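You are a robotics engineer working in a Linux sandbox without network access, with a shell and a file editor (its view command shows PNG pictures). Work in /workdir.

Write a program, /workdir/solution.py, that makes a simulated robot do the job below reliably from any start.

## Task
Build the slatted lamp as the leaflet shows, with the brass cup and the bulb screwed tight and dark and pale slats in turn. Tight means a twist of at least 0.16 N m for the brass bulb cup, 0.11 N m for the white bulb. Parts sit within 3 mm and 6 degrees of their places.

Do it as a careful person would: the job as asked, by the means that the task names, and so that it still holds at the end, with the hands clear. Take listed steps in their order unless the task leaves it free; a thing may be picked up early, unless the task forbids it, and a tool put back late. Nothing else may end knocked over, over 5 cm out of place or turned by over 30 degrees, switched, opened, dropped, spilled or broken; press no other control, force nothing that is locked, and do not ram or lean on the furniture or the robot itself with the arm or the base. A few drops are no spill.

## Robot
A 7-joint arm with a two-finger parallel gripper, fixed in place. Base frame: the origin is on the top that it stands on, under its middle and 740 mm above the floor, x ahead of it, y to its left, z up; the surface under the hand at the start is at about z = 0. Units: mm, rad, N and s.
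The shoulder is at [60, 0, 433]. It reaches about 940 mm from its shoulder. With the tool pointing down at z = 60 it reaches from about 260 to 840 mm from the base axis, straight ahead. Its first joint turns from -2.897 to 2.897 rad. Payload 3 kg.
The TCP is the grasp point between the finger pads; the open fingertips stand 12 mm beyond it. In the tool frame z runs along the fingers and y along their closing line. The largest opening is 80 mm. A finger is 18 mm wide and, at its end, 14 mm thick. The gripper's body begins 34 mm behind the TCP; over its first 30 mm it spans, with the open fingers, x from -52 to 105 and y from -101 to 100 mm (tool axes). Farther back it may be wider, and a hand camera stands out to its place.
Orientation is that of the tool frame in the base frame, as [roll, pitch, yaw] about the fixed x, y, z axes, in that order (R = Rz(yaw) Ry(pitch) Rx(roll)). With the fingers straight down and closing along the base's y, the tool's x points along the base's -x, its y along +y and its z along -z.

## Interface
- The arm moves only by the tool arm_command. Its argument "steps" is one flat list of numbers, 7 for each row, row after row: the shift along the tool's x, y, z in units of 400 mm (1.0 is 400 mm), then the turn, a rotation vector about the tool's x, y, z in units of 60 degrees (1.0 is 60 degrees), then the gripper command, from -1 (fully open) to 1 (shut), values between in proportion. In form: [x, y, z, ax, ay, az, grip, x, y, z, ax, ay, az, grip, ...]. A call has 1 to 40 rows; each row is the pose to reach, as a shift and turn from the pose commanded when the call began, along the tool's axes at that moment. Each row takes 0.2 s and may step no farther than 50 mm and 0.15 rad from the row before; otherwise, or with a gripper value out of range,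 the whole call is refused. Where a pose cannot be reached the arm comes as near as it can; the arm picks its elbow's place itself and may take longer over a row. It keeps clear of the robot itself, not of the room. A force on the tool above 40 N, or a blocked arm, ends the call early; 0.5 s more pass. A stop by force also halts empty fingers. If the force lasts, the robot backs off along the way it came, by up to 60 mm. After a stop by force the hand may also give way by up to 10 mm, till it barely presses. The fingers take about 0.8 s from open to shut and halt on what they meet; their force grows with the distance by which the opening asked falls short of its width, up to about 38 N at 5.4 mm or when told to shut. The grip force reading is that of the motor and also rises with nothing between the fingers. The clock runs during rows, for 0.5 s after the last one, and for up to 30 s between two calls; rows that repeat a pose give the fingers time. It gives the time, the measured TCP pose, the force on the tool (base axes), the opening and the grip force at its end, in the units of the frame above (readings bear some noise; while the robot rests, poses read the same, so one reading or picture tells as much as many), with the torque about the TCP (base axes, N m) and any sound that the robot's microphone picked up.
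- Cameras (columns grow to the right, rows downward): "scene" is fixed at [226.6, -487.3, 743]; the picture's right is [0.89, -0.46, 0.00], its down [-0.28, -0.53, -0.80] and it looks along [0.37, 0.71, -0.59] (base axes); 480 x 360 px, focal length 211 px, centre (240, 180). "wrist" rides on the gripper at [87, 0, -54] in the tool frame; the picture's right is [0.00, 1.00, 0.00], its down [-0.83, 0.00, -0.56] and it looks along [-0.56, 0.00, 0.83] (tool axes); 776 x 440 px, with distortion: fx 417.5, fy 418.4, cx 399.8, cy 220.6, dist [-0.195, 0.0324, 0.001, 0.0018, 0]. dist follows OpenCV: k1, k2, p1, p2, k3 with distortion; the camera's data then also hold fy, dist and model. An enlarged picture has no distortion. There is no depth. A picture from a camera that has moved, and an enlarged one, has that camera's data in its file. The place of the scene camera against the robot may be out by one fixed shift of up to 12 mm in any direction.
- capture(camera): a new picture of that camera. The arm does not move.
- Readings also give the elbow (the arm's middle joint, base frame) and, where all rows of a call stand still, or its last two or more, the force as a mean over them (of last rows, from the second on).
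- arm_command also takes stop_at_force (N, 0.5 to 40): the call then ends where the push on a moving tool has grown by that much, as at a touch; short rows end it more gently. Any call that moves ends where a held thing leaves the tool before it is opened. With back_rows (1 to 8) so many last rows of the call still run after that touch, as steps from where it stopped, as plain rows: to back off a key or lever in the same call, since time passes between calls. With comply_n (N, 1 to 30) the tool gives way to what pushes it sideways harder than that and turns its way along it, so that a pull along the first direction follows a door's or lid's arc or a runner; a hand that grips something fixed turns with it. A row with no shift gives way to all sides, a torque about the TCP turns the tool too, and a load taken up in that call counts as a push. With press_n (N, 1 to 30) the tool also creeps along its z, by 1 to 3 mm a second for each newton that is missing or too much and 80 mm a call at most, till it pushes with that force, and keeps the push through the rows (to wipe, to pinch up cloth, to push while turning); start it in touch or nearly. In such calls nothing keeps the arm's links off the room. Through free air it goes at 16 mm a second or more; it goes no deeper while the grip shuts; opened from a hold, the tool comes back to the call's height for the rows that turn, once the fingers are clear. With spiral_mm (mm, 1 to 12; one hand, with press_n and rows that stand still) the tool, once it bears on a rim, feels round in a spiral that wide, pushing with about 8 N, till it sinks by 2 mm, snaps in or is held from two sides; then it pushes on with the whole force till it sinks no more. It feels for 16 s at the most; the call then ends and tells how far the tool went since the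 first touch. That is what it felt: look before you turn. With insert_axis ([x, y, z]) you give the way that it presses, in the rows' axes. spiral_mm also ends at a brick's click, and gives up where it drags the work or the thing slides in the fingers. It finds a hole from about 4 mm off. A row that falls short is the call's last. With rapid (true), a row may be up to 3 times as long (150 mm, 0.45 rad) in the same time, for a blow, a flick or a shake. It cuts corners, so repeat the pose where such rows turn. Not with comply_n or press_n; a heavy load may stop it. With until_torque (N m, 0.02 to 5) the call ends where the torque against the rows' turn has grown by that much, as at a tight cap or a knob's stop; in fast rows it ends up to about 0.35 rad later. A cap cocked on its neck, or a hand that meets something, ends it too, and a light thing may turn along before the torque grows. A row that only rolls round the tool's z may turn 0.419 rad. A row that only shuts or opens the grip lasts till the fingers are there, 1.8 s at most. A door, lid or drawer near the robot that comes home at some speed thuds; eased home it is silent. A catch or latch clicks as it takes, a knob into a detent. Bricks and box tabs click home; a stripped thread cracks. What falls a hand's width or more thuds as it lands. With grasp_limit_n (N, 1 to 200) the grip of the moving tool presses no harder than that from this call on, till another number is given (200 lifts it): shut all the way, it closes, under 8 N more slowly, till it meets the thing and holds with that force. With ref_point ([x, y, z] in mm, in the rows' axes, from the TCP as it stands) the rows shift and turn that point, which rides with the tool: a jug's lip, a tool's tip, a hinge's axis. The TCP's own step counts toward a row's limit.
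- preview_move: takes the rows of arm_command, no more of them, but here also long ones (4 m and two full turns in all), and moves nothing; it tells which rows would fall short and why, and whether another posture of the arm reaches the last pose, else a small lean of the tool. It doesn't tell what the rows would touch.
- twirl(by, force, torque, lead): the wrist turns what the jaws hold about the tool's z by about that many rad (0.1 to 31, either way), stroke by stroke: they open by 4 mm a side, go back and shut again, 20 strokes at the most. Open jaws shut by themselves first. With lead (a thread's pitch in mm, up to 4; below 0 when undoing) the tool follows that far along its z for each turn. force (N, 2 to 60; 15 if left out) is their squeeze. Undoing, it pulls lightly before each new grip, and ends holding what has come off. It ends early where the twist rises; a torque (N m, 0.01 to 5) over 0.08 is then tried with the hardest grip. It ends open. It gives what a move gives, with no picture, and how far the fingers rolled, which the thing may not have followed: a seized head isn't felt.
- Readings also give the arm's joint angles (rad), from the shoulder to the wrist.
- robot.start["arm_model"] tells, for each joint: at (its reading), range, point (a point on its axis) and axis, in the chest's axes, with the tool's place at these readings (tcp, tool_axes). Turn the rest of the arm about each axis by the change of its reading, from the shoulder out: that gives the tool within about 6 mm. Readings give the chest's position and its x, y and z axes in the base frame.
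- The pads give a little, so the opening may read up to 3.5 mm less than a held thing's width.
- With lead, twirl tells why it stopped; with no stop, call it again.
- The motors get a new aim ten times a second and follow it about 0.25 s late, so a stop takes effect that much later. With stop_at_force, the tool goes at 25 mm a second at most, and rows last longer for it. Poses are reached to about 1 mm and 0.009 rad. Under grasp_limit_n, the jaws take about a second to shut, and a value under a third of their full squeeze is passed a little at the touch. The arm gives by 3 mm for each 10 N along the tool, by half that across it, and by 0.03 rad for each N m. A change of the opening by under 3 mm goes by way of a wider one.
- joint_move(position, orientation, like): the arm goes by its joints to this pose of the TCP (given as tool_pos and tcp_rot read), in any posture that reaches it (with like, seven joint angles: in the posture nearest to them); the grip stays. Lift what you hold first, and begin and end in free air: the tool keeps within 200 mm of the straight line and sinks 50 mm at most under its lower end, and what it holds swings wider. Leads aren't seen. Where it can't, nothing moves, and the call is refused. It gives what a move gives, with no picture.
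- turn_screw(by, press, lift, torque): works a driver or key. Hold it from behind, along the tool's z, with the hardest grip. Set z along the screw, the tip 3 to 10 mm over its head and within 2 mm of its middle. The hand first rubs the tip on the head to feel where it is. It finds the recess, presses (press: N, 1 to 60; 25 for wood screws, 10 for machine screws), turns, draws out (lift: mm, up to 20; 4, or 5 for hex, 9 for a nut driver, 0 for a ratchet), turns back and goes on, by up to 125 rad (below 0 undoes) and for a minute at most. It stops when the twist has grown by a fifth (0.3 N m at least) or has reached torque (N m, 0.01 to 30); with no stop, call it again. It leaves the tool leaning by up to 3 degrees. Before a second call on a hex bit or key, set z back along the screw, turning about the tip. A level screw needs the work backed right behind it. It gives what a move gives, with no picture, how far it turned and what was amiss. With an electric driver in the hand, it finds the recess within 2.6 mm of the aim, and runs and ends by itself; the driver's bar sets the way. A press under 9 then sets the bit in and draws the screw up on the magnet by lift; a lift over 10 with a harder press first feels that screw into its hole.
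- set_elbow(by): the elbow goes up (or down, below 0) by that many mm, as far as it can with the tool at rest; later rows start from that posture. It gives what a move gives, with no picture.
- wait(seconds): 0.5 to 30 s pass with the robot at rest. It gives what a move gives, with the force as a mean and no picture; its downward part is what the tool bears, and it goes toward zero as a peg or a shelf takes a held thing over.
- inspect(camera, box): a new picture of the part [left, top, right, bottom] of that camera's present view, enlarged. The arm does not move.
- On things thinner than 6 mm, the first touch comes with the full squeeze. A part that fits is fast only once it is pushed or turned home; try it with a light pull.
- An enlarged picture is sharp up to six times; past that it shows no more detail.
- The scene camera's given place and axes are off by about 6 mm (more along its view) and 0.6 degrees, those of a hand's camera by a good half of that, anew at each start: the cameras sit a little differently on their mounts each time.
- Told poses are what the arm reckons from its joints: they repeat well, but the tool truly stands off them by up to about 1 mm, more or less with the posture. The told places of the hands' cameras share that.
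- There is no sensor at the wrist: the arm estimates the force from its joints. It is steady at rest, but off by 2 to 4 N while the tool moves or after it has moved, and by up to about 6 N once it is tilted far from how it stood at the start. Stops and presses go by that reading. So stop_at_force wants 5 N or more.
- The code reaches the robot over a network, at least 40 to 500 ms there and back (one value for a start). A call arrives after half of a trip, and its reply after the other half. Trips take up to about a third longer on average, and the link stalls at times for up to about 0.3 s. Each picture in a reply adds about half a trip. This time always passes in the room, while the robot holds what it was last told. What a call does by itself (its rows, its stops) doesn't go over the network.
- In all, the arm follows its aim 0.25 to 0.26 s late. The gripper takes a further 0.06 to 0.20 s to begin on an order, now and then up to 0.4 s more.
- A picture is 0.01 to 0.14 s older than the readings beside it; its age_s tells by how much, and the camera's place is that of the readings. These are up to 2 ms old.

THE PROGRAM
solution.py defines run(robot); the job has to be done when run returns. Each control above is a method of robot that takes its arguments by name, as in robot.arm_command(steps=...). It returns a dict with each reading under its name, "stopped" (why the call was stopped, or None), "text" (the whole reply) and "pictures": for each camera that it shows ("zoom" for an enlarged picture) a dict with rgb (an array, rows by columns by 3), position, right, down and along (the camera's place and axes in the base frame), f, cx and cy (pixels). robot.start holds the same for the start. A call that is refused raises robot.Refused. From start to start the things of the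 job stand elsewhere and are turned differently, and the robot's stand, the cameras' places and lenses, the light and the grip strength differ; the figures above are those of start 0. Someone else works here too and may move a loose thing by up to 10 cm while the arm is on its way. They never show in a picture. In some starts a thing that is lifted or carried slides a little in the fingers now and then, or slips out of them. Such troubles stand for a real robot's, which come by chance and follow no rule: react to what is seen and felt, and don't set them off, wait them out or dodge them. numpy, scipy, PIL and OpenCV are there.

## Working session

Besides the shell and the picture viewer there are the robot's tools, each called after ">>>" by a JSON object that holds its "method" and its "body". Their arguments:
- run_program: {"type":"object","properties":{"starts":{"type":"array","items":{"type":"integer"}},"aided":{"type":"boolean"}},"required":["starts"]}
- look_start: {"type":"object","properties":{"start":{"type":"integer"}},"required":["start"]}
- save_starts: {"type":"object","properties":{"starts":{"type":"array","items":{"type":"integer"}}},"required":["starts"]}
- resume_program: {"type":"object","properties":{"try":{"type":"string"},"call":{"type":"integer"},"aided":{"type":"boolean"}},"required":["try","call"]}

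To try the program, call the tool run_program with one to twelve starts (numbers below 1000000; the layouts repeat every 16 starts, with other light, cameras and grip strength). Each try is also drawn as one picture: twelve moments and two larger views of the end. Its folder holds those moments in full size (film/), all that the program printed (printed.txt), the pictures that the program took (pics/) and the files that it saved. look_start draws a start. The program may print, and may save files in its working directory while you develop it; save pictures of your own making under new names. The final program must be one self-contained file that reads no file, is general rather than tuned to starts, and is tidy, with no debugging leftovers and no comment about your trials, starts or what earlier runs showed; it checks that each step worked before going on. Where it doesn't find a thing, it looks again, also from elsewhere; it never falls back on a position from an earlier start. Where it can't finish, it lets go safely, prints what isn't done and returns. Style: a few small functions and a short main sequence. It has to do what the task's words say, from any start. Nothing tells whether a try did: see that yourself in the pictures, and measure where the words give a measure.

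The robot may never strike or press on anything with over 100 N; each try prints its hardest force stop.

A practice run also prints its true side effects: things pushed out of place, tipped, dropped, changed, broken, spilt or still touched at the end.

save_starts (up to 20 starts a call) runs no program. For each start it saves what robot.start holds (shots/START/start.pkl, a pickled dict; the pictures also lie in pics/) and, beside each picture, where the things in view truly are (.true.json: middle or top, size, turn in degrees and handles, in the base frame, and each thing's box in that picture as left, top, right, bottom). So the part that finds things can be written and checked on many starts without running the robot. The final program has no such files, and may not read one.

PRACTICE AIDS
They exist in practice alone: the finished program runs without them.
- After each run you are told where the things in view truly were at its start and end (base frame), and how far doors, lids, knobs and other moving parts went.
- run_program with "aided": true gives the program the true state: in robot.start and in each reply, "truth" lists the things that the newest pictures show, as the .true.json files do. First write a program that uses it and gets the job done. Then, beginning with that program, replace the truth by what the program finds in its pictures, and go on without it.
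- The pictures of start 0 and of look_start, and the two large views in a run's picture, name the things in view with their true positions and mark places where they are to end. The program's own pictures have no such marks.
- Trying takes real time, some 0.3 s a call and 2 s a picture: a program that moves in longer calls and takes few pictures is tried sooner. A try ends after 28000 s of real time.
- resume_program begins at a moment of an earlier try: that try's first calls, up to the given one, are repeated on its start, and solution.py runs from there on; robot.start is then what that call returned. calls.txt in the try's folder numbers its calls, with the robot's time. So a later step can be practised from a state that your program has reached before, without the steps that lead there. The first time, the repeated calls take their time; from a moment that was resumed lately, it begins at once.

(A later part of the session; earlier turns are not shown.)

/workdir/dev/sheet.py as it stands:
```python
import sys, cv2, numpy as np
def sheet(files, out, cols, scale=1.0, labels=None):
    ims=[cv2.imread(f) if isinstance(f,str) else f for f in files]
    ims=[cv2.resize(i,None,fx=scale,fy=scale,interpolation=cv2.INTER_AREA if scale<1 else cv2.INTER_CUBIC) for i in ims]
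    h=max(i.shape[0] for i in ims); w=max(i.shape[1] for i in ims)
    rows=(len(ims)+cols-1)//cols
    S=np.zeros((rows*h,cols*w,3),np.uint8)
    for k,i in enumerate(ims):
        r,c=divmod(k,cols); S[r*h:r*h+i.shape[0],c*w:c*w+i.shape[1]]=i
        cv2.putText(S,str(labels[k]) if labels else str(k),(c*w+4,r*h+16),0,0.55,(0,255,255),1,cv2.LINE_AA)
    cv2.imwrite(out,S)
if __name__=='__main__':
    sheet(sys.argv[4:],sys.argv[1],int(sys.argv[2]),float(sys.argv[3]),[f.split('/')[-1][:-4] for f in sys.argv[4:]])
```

```bash
cd /workdir; cat runs/030_start201/all.txt | cut -c1-170 | head -30; echo; grep -n "" runs/030_start204/all.txt | sed -n 12,24p | cut -c1-170; echo;  cut -c1-150 runs/030_start206/all.txt | awk '$1>600 && $1<760'
```

```text
  26.2 #5    locate oak foot 0.172 (array([494.1, 471.3,   0. ]), np.float64(8.537736462515939e-07))
  26.2 #5    locate birch hub 0.002 (array([664.7, 337.9,   0. ]), np.float64(8.537736462515939e-07))
  26.2 #5    locate wooden rack 0.12 (array([631.5, 339. ,   0. ]), np.float64(1.7075472925031877e-06))
  26.2 #5    darkness [ 0.8 -0.8 -0.8  0.9 -0.9  0.8  0.8 -0.8]
  26.2 #5    locate walnut cone 0.422 (array([389.6,  64.4,   0. ]), np.float64(8.537736462515939e-07))
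  26.2 #5    locate maple ball 0.089 (array([121.4, 286.4,  -0. ]), np.float64(nan))
  26.2 #5    locate red disc 0.506 (array([499.3, 123.2,   0. ]), np.float64(0.0))
  26.2 #5    locate cherry spool 0.197 (array([158.6,  66.1,   0. ]), np.float64(1.4787793334710982e-06))
  26.2 #5    locate birch hub 0.003 (array([177.4, 512.2,   0. ]), np.float64(8.537736462515939e-07))
  26.2 #5    locate brass cup 0.291 (array([347.4, 191.2,   0. ]), np.float64(0.0))
  26.2 #5    locate white bulb 0.254 (array([377.8, 317.7,   0. ]), np.float64(8.537736462515939e-07))
  26.2 #5    locate white leaflet 0.152 (array([ 25.5, 461.5,   2.6]), np.float64(30.25148260989995))
  76.0 #10    locate birch hub 0.053 (array([167.1, 519.6,  -0. ]), np.float64(0.0))
  76.0 #10    locate birch hub 0.053 (array([167.1, 519.6,  -0. ]), np.float64(0.0))
 113.4 #15    locate birch hub 0.048 (array([166.8, 518.7,   0. ]), np.float64(8.537736462515939e-07))
 113.4 #15    locate birch hub 0.048 (array([166.8, 518.7,   0. ]), np.float64(8.537736462515939e-07))
 113.4 #15 the birch hub is nowhere to be seen
 128.7 #15 Not in place: walnut cone, maple ball, red disc, cherry spool, birch hub, brass cup, white bulb, walnut slat, walnut slat, walnut slat, walnut slat, maple slat

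12:  72.4 #9    calib [ 0.1 -2.6 -5.5] [ -8.3   4.8 -11.6] (61, np.float64(0.7349497667130972))
13: 106.2 #10    look oak foot 0.9 [ 0.3 -0.1  0. ]
14: 113.4 #11    hand oak foot 0.91 [ 2.6 -0.4 -5.3] [ 0.5 -0.5 -0. ]
15: 113.4 #11    pick oak foot True reach 544 tilt 0 w 9.2
16: 116.1 #11 stop stopped in row 1: the held thing left the tool; the commanded pose is  None False [571.5, 190.6, 218.1] tilt 0 [0.3, 0.7, -1.0] [-0.012, 0.36, 0.358, 2
17: 116.1 #11 the oak foot has left the fingers; trying again
18: 140.5 #15    locate oak foot 0.253 (array([569.3, 190.4,   0. ]), np.float64(1.2074182697257333e-06))
19: 167.6 #16    look oak foot 0.93 [0.5 0.1 0.1]
20: 175.4 #16 the oak foot has left the fingers; trying again
21: 176.5 #16 stop stopped in row 1: the held thing left the tool; the commanded pose is  None False [571.5, 191.4, 220.0] tilt 0 [1.3, 0.6, -0.1] [-0.417, 0.464, 0.759, 
22: 203.1 #20    locate oak foot 0.249 (array([568.4, 191. ,   0. ]), np.float64(1.2074182697257333e-06))
23: 230.2 #21    look oak foot 0.91 [0.1 0.3 0.1]
24: 238.1 #22    hand oak foot 0.41 [-0.7  0.3  1.4] [-0.1  0.2  0. ]

 604.9 #53    twirl the twist at the wrist rose to the torque asked for 0.559 None [437.8, -127.0, 254.0]
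 606.1 #54    lamp 0.89 [ 0.1 -0.8]
 606.1 #54    base 1.0 [ 0.1 -0.5  0. ]
 606.1 #54    seat white bulb 0.91 [0.2 0.1 0.5]
 615.8 #55    look walnut slat 0.98 [-0.5  0.3 -0. ]
 622.3 #56    hand walnut slat 0.89 [-0.8  0.3  1. ] [0.  0.2 0. ]
 622.3 #56    pick walnut slat True reach 376 tilt 0 w 7.6
 627.4 #57    lamp 0.91 [-0.2 -0.2]
 627.4 #57    base 0.93 [-0.1 -0.   0. ]
 627.4 #57    hand walnut slat 0.98 [ 0.1 -0.4  0.2] [-0.  -0.2  0. ]
 630.4 #58    lamp 0.86 [-0.3  0.5]
 630.4 #58    base 0.97 [-0.  0.  0.]
 630.4 #58    hand walnut slat 0.91 [-0.4  0.3  1.4] [-0. -0. -0.]
 634.6 #58    stop stopped in row 1: the force on the tool changed by as much as was aske None False [435.8, -174.1, 255.9] tilt 0 [-0.9, 0.0, -0.3] 
 634.6 #58    lower 0 3.3 [-0.9, 0.0, -0.3]
 634.6 #59    hand walnut slat 0.97 [-0.6  0.3  0.3] [ 0.   0.2 -0. ]
 636.3 #59    stop stopped in row 1: the force on the tool changed by as much as was aske None False [435.9, -174.2, 255.9] tilt 0 [-1.9, -0.9, -1.3] 
 636.3 #59    lower 1 3.6 [-1.9, -0.9, -1.3]
 636.3 #60    hand walnut slat 0.95 [-0.  -0.1  0. ] [ 0.   0.1 -0. ]
 655.4 #60    stop stopped in row 1: the force on the tool changed by as much as was aske None False [435.9, -174.1, 254.6] tilt 0 [-1.0, 0.7, 0.4] 
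 655.4 #60    lower 2 2.4 [-1.0, 0.7, 0.4]
 655.4 #61    hand walnut slat 0.93 [-0.2  0.   0.6] [ 0.   0.3 -0. ]
 656.8 #61 the walnut slat does not go in; trying again
 660.1 #62    lamp 0.93 [ 0.4 -0.6]
 660.1 #62    base 0.93 [-0.1 -0.   0. ]
 660.1 #62    hand walnut slat 0.98 [ 0.2 -0.4  1.1] [-0.  -0.2  0. ]
 662.2 #63    lamp 0.83 [-0.2  0.9]
 662.2 #63    base 0.92 [-0.  0.  0.]
 662.2 #63    hand walnut slat 0.97 [-0.6  0.4  1. ] [ 0.   0.1 -0. ]
 666.4 #63    stop stopped in row 1: the force on the tool changed by as much as was aske None False [438.2, -173.7, 254.6] tilt 0 [-0.6, -2.0, 0.0] 
 666.4 #63    lower 0 5.0 [-0.6, -2.0, 0.0]
 666.4 #64    hand walnut slat 0.83 [ 0.6 -0.5 -0.2] [-0.  -0.1 -0. ]
 668.0 #64    stop stopped in row 1: the force on the tool changed by as much as was aske None False [438.4, -174.2, 254.7] tilt 0 [-2.9, -0.9, 0.5] 
 668.0 #64    lower 1 5.0 [-2.9, -0.9, 0.5]
 668.0 #65    hand walnut slat 0.94 [-0.5  0.1  0.1] [0.  0.3 0. ]
 687.2 #65    stop stopped in row 1: the force on the tool changed by as much as was aske None False [438.9, -174.4, 253.1] tilt 1 [-1.1, 0.5, -0.4] 
 687.2 #65    lower 2 3.5 [-1.1, 0.5, -0.4]
 687.2 #66    hand walnut slat 0.98 [-0.7  0.3 -0.5] [0.  0.3 0. ]
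 688.6 #66 the walnut slat does not go in; trying again
 692.0 #67    lamp 0.94 [ 0.5 -0.8]
 692.0 #67    base 0.95 [-0. -0.  0.]
 692.0 #67    hand walnut slat 0.98 [ 0.4 -0.3  0.1] [-0.  -0.3  0. ]
 696.1 #68    lamp 0.81 [-0.4  0.6]
 696.1 #68    base 0.95 [ 0. -0.  0.]
 696.1 #68    hand walnut slat 0.95 [-0.3  0.3  0. ] [ 0.   0.1 -0. ]
 700.5 #68    stop stopped in row 1: the force on the tool changed by as much as was aske None False [439.4, -174.5, 253.3] tilt 1 [-1.0, 1.8, -0.6] 
 700.5 #68    lower 0 3.3 [-1.0, 1.8, -0.6]
 700.5 #69    hand walnut slat 0.95 [-0.4 -0.1 -0.8] [0.  0.4 0. ]
 702.2 #69    stop stopped in row 1: the force on the tool changed by as much as was aske None False [439.7, -174.5, 253.3] tilt 1 [-3.1, 0.1, -2.0] 
 702.2 #69    lower 1 2.5 [-3.1, 0.1, -2.0]
 702.2 #70    hand walnut slat 0.99 [-0.1 -0.1  0.5] [0.  0.2 0. ]
 720.9 #70    lower 2 1.2 [-5.2, 3.7, 12.6]
 724.0 #71    lamp 0.82 [ 0.2 -0.3]
 724.0 #71    base 1.0 [-0.1 -0.2  0. ]
 724.0 #71    seat walnut slat 0.95 [-0.5 -0.2  0.7]
 731.6 #72    look walnut slat 0.97 [ 0.1  0.7 -0. ]
 738.1 #73    hand walnut slat 0.87 [-0.5 -0.  -0.7] [0.  0.2 0. ]
 738.1 #73    pick walnut slat True reach 357 tilt 0 w 7.6
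 743.3 #74    lamp 0.9 [ 0.2 -0.4]
 743.3 #74    base 0.9 [0.1 0.  0. ]
 743.3 #74    hand walnut slat 0.95 [-0.3  0.1  1.5] [ 0.  -0.1 -0. ]
 745.3 #75    lamp 0.81 [-0.4  0.4]
 745.3 #75    base 0.86 [-0.   0.1  0. ]
 745.3 #75    hand walnut slat 0.94 [-0.6  0.3  0.6] [-0.  0. -0.]
 750.6 #75    stop stopped in row 1: the force on the tool changed by as much as was aske None False [438.1, -79.7, 256.2] tilt 0 [-1.5, 0.5, 0.0] 
 750.6 #75    lower 0 2.4 [-1.5, 0.5, 0.0]
 750.6 #76    hand walnut slat 0.91 [-0.4  0.1  1. ] [-0.   0.2  0. ]
 752.3 #76    stop stopped in row 1: the force on the tool changed by as much as was aske None False [438.2, -79.7, 256.2] tilt 0 [-1.7, 0.4, 0.0] 
 752.3 #76    lower 1 3.4 [-1.7, 0.4, 0.0]
 752.3 #77    hand walnut slat 0.97 [-0.1 -0.   0.7] [-0.   0.1  0. ]
```

```bash
cd /workdir && python3 dev/sheet.py dev/s.png 3 0.66 $(ls runs/030_start201/pics/*_wrist.png | sed -n 2,13p)
```

```text
(no output)
```

View /workdir/dev/s.png

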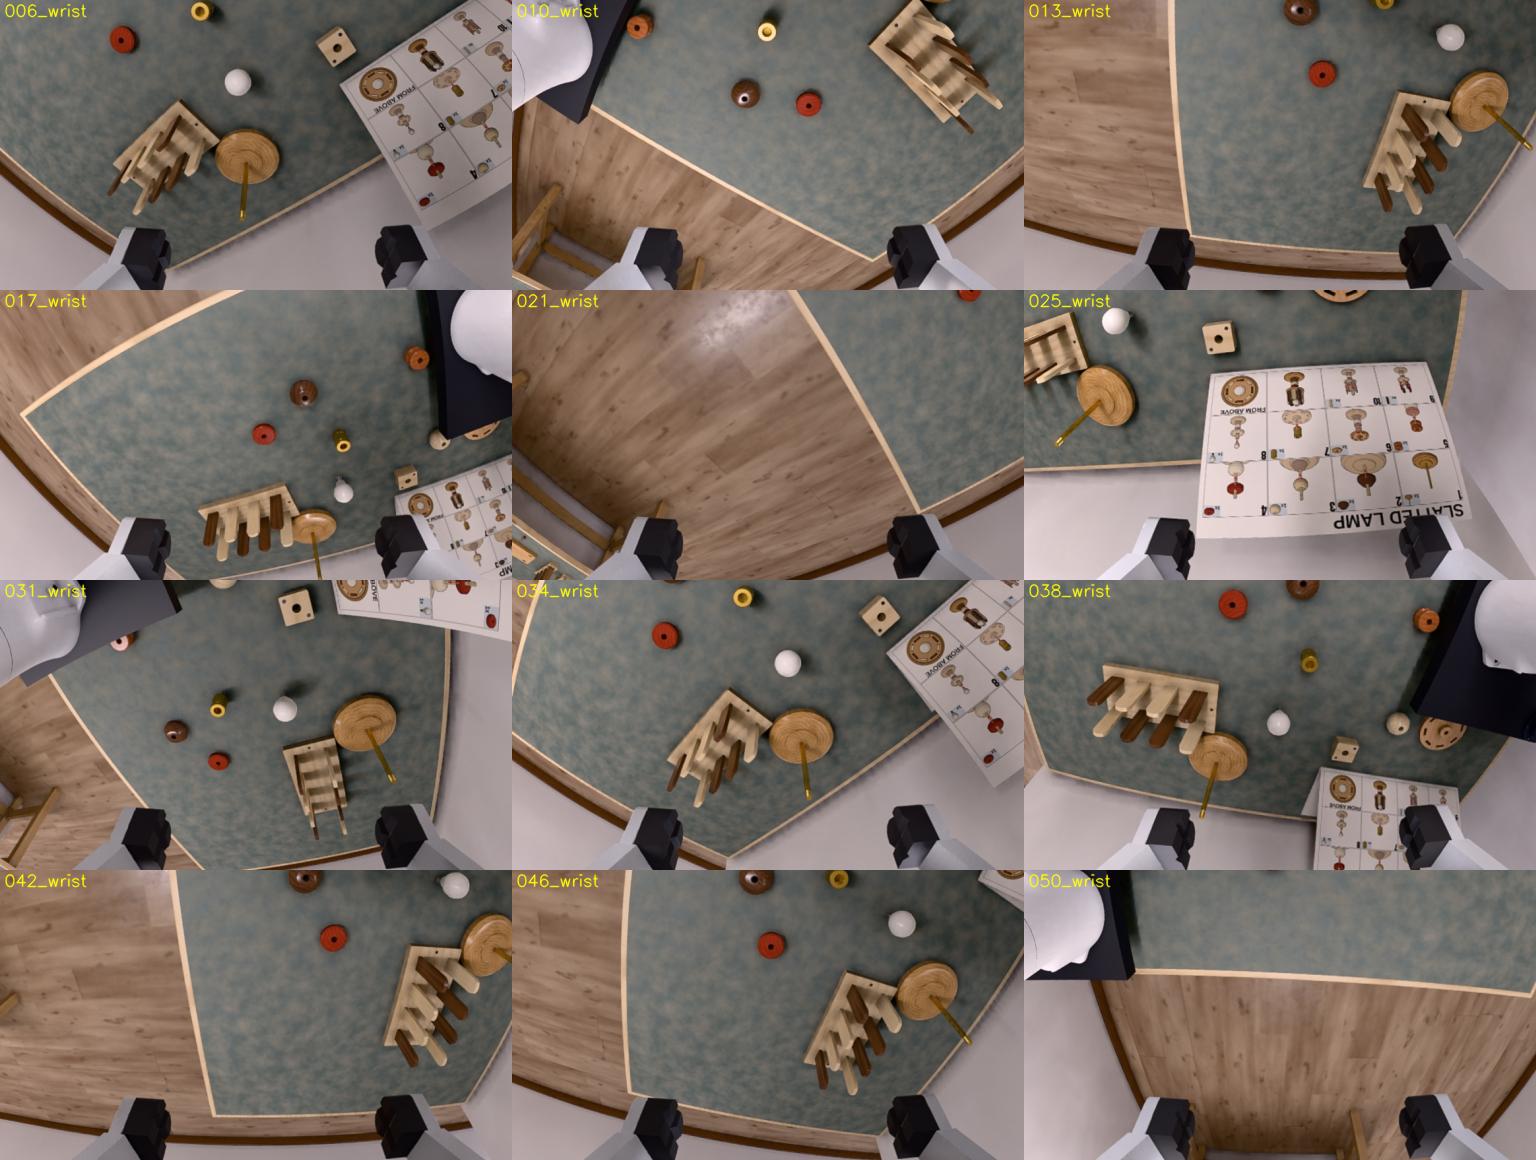

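```bash
cd /workdir; ls; wc -l src/*.py dev/*.py; cat src/a_model.py
```

```text
dev
pics
runs
shots
solution.py
src
src_old
start0
   277 src/a_model.py
   296 src/b_vision.py
   137 src/c_arm.py
   253 src/d_bench.py
   334 src/e_job.py
   123 dev/aid.py
    42 dev/base.py
    40 dev/box.py
    10 dev/cal.py
    46 dev/dbg.py
    43 dev/drop.py
    51 dev/fake.py
    22 dev/fal.py
    29 dev/kin.py
     3 dev/leaf.py
     9 dev/lg.py
    44 dev/prof.py
    13 dev/sheet.py
    12 dev/t.py
    15 dev/t2.py
    44 dev/util.py
    29 dev/vz.py
  1872 total
"""Builds the slatted lamp: beads and hub on the rod, cup and bulb screwed tight, slats in turn.

Lengths are in mm, angles in rad, poses are 4 x 4 matrices in the base frame.
"""
from copy import copy
from itertools import permutations

import cv2
import numpy as np
from numpy.linalg import inv, norm
from scipy.linalg import block_diag
from scipy.ndimage import gaussian_filter, gaussian_filter1d, maximum_filter
from scipy.spatial import ConvexHull
from scipy.spatial.transform import Rotation

# ---------------------------------------------------------------- geometry

UP = np.array([0., 0, 1])
DOWN = np.diag([-1., 1, -1, 1])


def shift(x=0, y=0, z=0):
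    """Translations; the arguments may be arrays."""
    offset = np.stack(np.broadcast_arrays(x, y, z), -1)
    pose = np.tile(np.eye(4), offset.shape[:-1] + (1, 1))
    pose[..., :3, 3] = offset
    return pose


def turn(x=0, y=0, z=0):
    """Rotations by a rotation vector; the arguments may be arrays."""
    vector = np.stack(np.broadcast_arrays(x, y, z), -1).astype(float)
    pose = np.tile(np.eye(4), vector.shape[:-1] + (1, 1))
    pose[..., :3, :3] = Rotation.from_rotvec(vector.reshape(-1, 3)).as_matrix().reshape(vector.shape + (3,))
    return pose


def rotvec(pose):
    return Rotation.from_matrix(pose[..., :3, :3]).as_rotvec()


def apply(pose, points):
    return points @ np.swapaxes(pose[..., :3, :3], -1, -2) + pose[..., None, :3, 3]


def tilt(tool):
    """The angle between the fingers and straight down."""
    return np.arccos(np.clip(-tool[..., 2, 2], -1, 1))


def levelled(pose):
    """The pose turned about its y till its z is as near to straight up as it gets."""
    return pose @ turn(y=np.arctan2(pose[..., 2, 0], pose[..., 2, 2]))


def grid(*axes):
    return [values.ravel() for values in np.meshgrid(*axes)]


# ---------------------------------------------------------------- the parts and the bench

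# Things as stacks of convex pieces. A level of a piece is (height, radius) or (height, half length, half width).
PROFILES = {
    'foot': [[(0, 66), (5, 70), (20, 70), (28, 62)], [(28, 35.5), (30.5, 35.5), (34, 33)],
             [(34, 4.8), (185.5, 4.8), (187.6, 3.8)]],
    'cone': [[(0, 26), (1.7, 28), (9.5, 28), (26.3, 16.5), (27, 15)]],
    'ball': [[(0, 12), (6, 20), (15, 24.5), (25, 24.5), (34, 20), (40, 12)]],
    'disc': [[(0, 21.7), (3, 25), (13, 25), (16, 21.7)]],
    'spool': [[(0, 18), (2, 20), (10, 20), (16, 13)], [(16, 13), (22, 20), (30, 20), (32, 18)]],
    'hub': [[(0, 60), (12, 60)], [(12, 16), (23, 16), (24, 15)]],
    'cup': [[(0, 11.7), (3.2, 15), (47, 15)]],
    'bulb': [[(0, 3.1), (4.9, 6.6), (23.5, 7.2)], [(24.2, 10.7), (36.7, 13.1)],
             [(36.7, 13.1), (45.9, 20), (56.9, 22.6), (67.9, 20.1), (77.3, 11.7), (80, .1)]],
    'slat': [[(0, 10, 3), (12, 10, 3)], [(12, 15, 4), (104, 15, 4), (112, 11, 4), (115, 4, 4)]],
    'rack': [[(0, 125, 60), (17, 125, 60)]],
    'block': [[(0, 25, 25), (27, 25, 25)]],
    'leaflet': [[(0, 220, 1), (300, 220, 1)]],
    'finger': [[(-40, 12, 15), (13, 11, 8)]],
}
BORES = {'cone': 5.9, 'ball': 5.9, 'disc': 5.9, 'spool': 5.9, 'hub': 5.9, 'cup': 7.2}
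HUB_SLOTS = turn(z=np.arange(8) * np.pi / 4) @ shift(48) @ turn(z=np.pi / 2)
RACK_SLOTS = shift(np.tile([-90, -30, 30, 90], 2), np.repeat([-35, 35], 4), 5)
MAT = np.array([(-865, -495), (405, 325)])   # two corners of the bench's mat, in the rack's frame
ORDER = ['oak foot', 'walnut cone', 'maple ball', 'red disc', 'cherry spool', 'birch hub', 'brass cup', 'white bulb',
         *['walnut slat'] * 4, *['maple slat'] * 4]
# The height of each part's lower end in the finished lamp.
SEATS = {'foot': 0, 'cone': 34, 'ball': 61, 'disc': 101, 'spool': 117, 'hub': 149, 'cup': 173, 'bulb': 197, 'slat': 149}
# Where each part can be held: its width there, and the heights over its lower end, the best first.
HOLDS = {'foot': (10, 168), 'cone': (56, 12), 'ball': (49, 20, 29), 'disc': (50, 12, 18), 'spool': (40, 18, 34),
         'hub': (32, 24), 'cup': (30, 34, 44, 53), 'bulb': (44, 59), 'slat': (8, 102)}
THREADS = {'cup': (5, 1.5, .25), 'bulb': (8, 2.8, .17)}   # length, pitch, and the twist that makes it tight (N m)


def section(z, x, y=None):
    """The corners of a level, anticlockwise."""
    if y is not None:
        return np.array([(x, y, z), (-x, y, z), (-x, -y, z), (x, -y, z)], float)
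    angle = np.arange(48) * np.pi / 24
    return np.column_stack([x * np.cos(angle), x * np.sin(angle), np.full(48, z)])


def edges(sections):
    """The outer edges of a stack of sections in short bits: rows of middle, direction and the two faces' normals."""
    around, along = np.roll(sections, -1, 1) - sections, sections[1:] - sections[:-1]
    faces = np.cross(around[:-1] + around[1:], along)
    faces /= norm(faces, axis=2, keepdims=True)
    rows = np.vstack([np.stack([sections[1:-1], around[1:-1], faces[:-1], faces[1:]], 2),
                      np.stack([sections[:-1], along, faces, np.roll(faces, 1, 1)], 2)]).reshape(-1, 4, 3)
    bits = []
    for start, vector, *normals in rows[np.sum(np.cross(rows[:, 2], rows[:, 3]) * rows[:, 1], 1) < -1e-6]:
        count = int(norm(vector) / 5) + 1
        bits += [(start + vector * (i + .5) / count, vector / count, *normals) for i in range(count)]
    return np.array(bits)


def contours(bits, eyes):
    """Which bits of edge are outlines, and which are creases, for eyes given in the same frame."""
    middles, _, first, second = bits.transpose(1, 0, 2)
    one, other = (eyes @ normal.T > np.sum(normal * middles, 1) for normal in (first, second))
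    return one ^ other, one & other & (np.sum(first * second, 1) < .5)


class Part:
    """A thing on the bench: its shape, and its pose as last seen."""

    def __init__(self, name, pose=None):
        self.name, self.pose, self.mounted, self.done = name, pose, False, False
        self.colour, self.kind = name.split()
        kind = self.kind
        self.pieces = [np.vstack([section(*level) for level in piece]) for piece in PROFILES[kind]]
        self.planes = [np.unique(ConvexHull(piece).equations.round(4), axis=0) for piece in self.pieces]
        self.points = np.vstack(self.pieces)
        self.height = self.points[:, 2].max()
        self.round = len(PROFILES[kind][0][0]) == 2
        self.middle = UP * {'foot': 20, 'hub': 8, 'bulb': 52}.get(kind, self.height / 2)
        self.width, *self.holds = HOLDS.get(kind, (0,))
        levels = list(dict.fromkeys(sum(PROFILES[kind], [])))
        bore = (BORES.get(kind, .01),) * (len(levels[0]) - 1)
        levels = [(0, *bore), *levels, (self.height, *bore)]
        if kind in BORES:
            levels = [(3, *bore), *levels, (self.height - 3, *bore)]
        self.edges = edges(np.array([section(*level) for level in levels]))
        if kind in ('hub', 'rack'):
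            slots, top = HUB_SLOTS if kind == 'hub' else RACK_SLOTS, 12
            rim = np.array([section(top, 12, 5), section(top, 10.3, 3.3), section(top - 3, 10.3, 3.3)])
            self.edges = np.vstack([self.edges, *(edges(apply(slot, rim)) for slot in slots)])
        self.skin = self.edges[np.linspace(0, len(self.edges) - 1, 150).astype(int), 0]

    @property
    def centre(self):
        return apply(self.pose, self.middle)[0]

    def hides(self, points, eye, margin):
        """Whether the part, grown by the margin, stands between each point and the eye."""
        local, hidden = apply(inv(self.pose), np.vstack([points, eye])), np.zeros(len(points), bool)
        for planes in self.planes:
            outside = local @ planes[:, :3].T + planes[:, 3] - margin
            near, far = outside[:-1], outside[-1]
            cut = near / (near - far + 1e-9)
            enters = np.where(near > 0, np.where(far > 0, 2, cut), 0).max(1)
            hidden |= enters < np.where(far > 0, cut, 1).min(1)
        return hidden

    def solids(self):
        boxes = [(piece.min(0), piece.max(0)) for piece in self.pieces]
        if not self.round:
            return [(self.pose, low, high, 0) for low, high in boxes]
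        return [(self.pose, low * UP, high * UP, high[0]) for low, high in boxes]


# A solid is (frame, low corner, high corner, radius by which it is widened in the frame's x and y).
ROBOT_SOLIDS = [
    (shift(), (-205, -130, 60), (140, 210, 100), 0),      # the stand's plate
    (shift(-175, 172), (0, 0, 0), (0, 0, 1500), 35),      # its post
    (shift(), (0, 0, 100), (60, 0, 230), 80),             # the arm's foot
    (shift(60), (0, 0, 100), (0, 0, 480), 70),            # its first link
]


def distance(points, solids):
    """From each point to the nearest solid; zero inside."""
    nearest = np.full(points.shape[:-1], 1e3)
    for frame, low, high, radius in solids:
        local = (points - frame[:3, 3]) @ frame[:3, :3]
        out = np.maximum(np.maximum(low - local, local - high), 0)
        side = np.maximum(np.hypot(out[..., 0], out[..., 1]) - radius, 0)
        nearest = np.minimum(nearest, np.hypot(side, out[..., 2]))
    return nearest


# ---------------------------------------------------------------- the arm and the hand

def spheres(low, high, radius):
    """Rows of (x, y, z, radius) that fill a box."""
    axes = [np.linspace(a + radius, b - radius, int(np.ceil((b - a - 2 * radius) / (1.3 * radius))) + 1)
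            for a, b in zip(low, high)]
    return np.stack(np.meshgrid(*axes, [radius]), -1).reshape(-1, 4)


HAND = np.vstack([
    spheres((-23, -103, -116), (23, 103, -35), 12),       # body
    spheres((-54, -22, -87), (-31, 22, -47), 8),          # connector
    spheres((74, -17, -89), (113, 17, -51), 12),          # camera
    spheres((25, -8, -108), (85, 8, -78), 8),             # its stalk
    spheres((-46, -94, -162), (46, 106, -105), 26),       # flange
    spheres((-52, -52, -295), (52, 52, -140), 50),        # last link
])


def fingers(opening):
    finger = np.vstack([spheres((-10, 0, -11), (10, 14, 12), 5), spheres((-10, 8, -24), (10, 21, -9), 6.5),
                        spheres((-11, 13, -38), (11, 26, -19), 6.5)])
    finger[:, 1] += opening / 2
    return np.vstack([finger, finger * [1, -1, 1, 1]])


def to_polar(tool):
    """A tool pose as azimuth, reach, height, lean (two angles) and roll, all as seen from the shoulder."""
    x, y, z = tool[:3, 3] - [60, 0, 0]
    azimuth = np.arctan2(y, x)
    frame = turn(z=-azimuth) @ tool @ DOWN
    lean = np.cross(UP, frame[:3, 2]) / np.sinc(tilt(tool) / np.pi)
    roll = rotvec(turn(*-lean) @ frame)[2]
    return np.array([azimuth, np.hypot(x, y), z, lean[0], lean[1], (roll + 2.35) % (2 * np.pi) - 2.35])


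def from_polar(azimuth, reach, z, side=0, inward=0, roll=0):
    return shift(60) @ turn(z=azimuth) @ shift(reach, 0, z) @ turn(side, inward) @ turn(z=roll) @ DOWN


def route(waypoints, step=42):
    """Poses at most one row apart that swing round the shoulder through the waypoints."""
    polar = [to_polar(pose) for pose in waypoints]
    poses = []
    for a, b in zip(polar, polar[1:]):
        fine = from_polar(*np.linspace(a, b, 21).T)
        moves = inv(fine[:-1]) @ fine[1:]
        rows = 20 * max(norm(moves[:, :3, 3], axis=1).max() / step, norm(rotvec(moves), axis=1).max() / (step / 330))
        poses += list(from_polar(*np.linspace(a, b, int(rows) + 2)[1:].T))
    return np.array(poses)


class Chain:
    """The arm's kinematics, from the model that the robot gives."""

    def __init__(self, start):
        model, chest = start['arm_model'], np.array(start['chest position'])
        self.rest, self.axes = np.array(model['at']), np.array(model['axis'])
        self.low, self.high = np.array(model['range']).T
        self.points = model['point'] + chest
        self.tool = shift(*model['tcp'] + chest)
        self.tool[:3, :3] = np.transpose(model['tool_axes'])

    def forward(self, angles):
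        frame, points, axes = np.tile(np.eye(4), (len(angles), 1, 1)), [], []
        for point, axis, change in zip(self.points, self.axes, (angles - self.rest).T):
            points.append(frame[:, :3, :3] @ point + frame[:, :3, 3])
            axes.append(frame[:, :3, :3] @ axis)
            frame = frame @ shift(*point) @ turn(*np.outer(axis, change)) @ shift(*-point)
        return frame @ self.tool, np.stack(points, 1), np.stack(axes, 1)

    def solve(self, tools):
        """Joint angles with the elbow up, the joints' places, and whether each pose is reached."""
        angles = np.array([(p[0], .3, 0, 2.1, 0, .7, -p[5]) for p in map(to_polar, tools)])
        # The elbow joint may pass its limit a little: there the robot swings its elbow aside instead.
        low, high = self.low + [.1, .1, .1, .42, .1, .06, .1], self.high + [-.1, -.1, -.1, .075, -.1, -.1, -.1]
        for step in range(40):
            angles = np.clip(angles, low, high)
            now, points, axes = self.forward(angles)
            error = np.hstack([(tools - now)[:, :3, 3] / 300, rotvec(tools @ inv(now))])[..., None]
            jacobian = np.dstack([np.cross(axes, now[:, None, :3, 3] - points) / 300, axes]).transpose(0, 2, 1)
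            inverse = jacobian.transpose(0, 2, 1) @ inv(jacobian @ jacobian.transpose(0, 2, 1) + 1e-3 * np.eye(6))
            upright = (angles * [0, 0, -.2, 0, 0, 0, 0])[..., None] * (step < 30)
            change = (inverse @ (error - jacobian @ upright) + upright)[..., 0]
            angles = angles + change / np.maximum(1, np.abs(change).max(1, keepdims=True) / .4)
        return angles, points, norm(error[..., 0], axis=1) < .003
```

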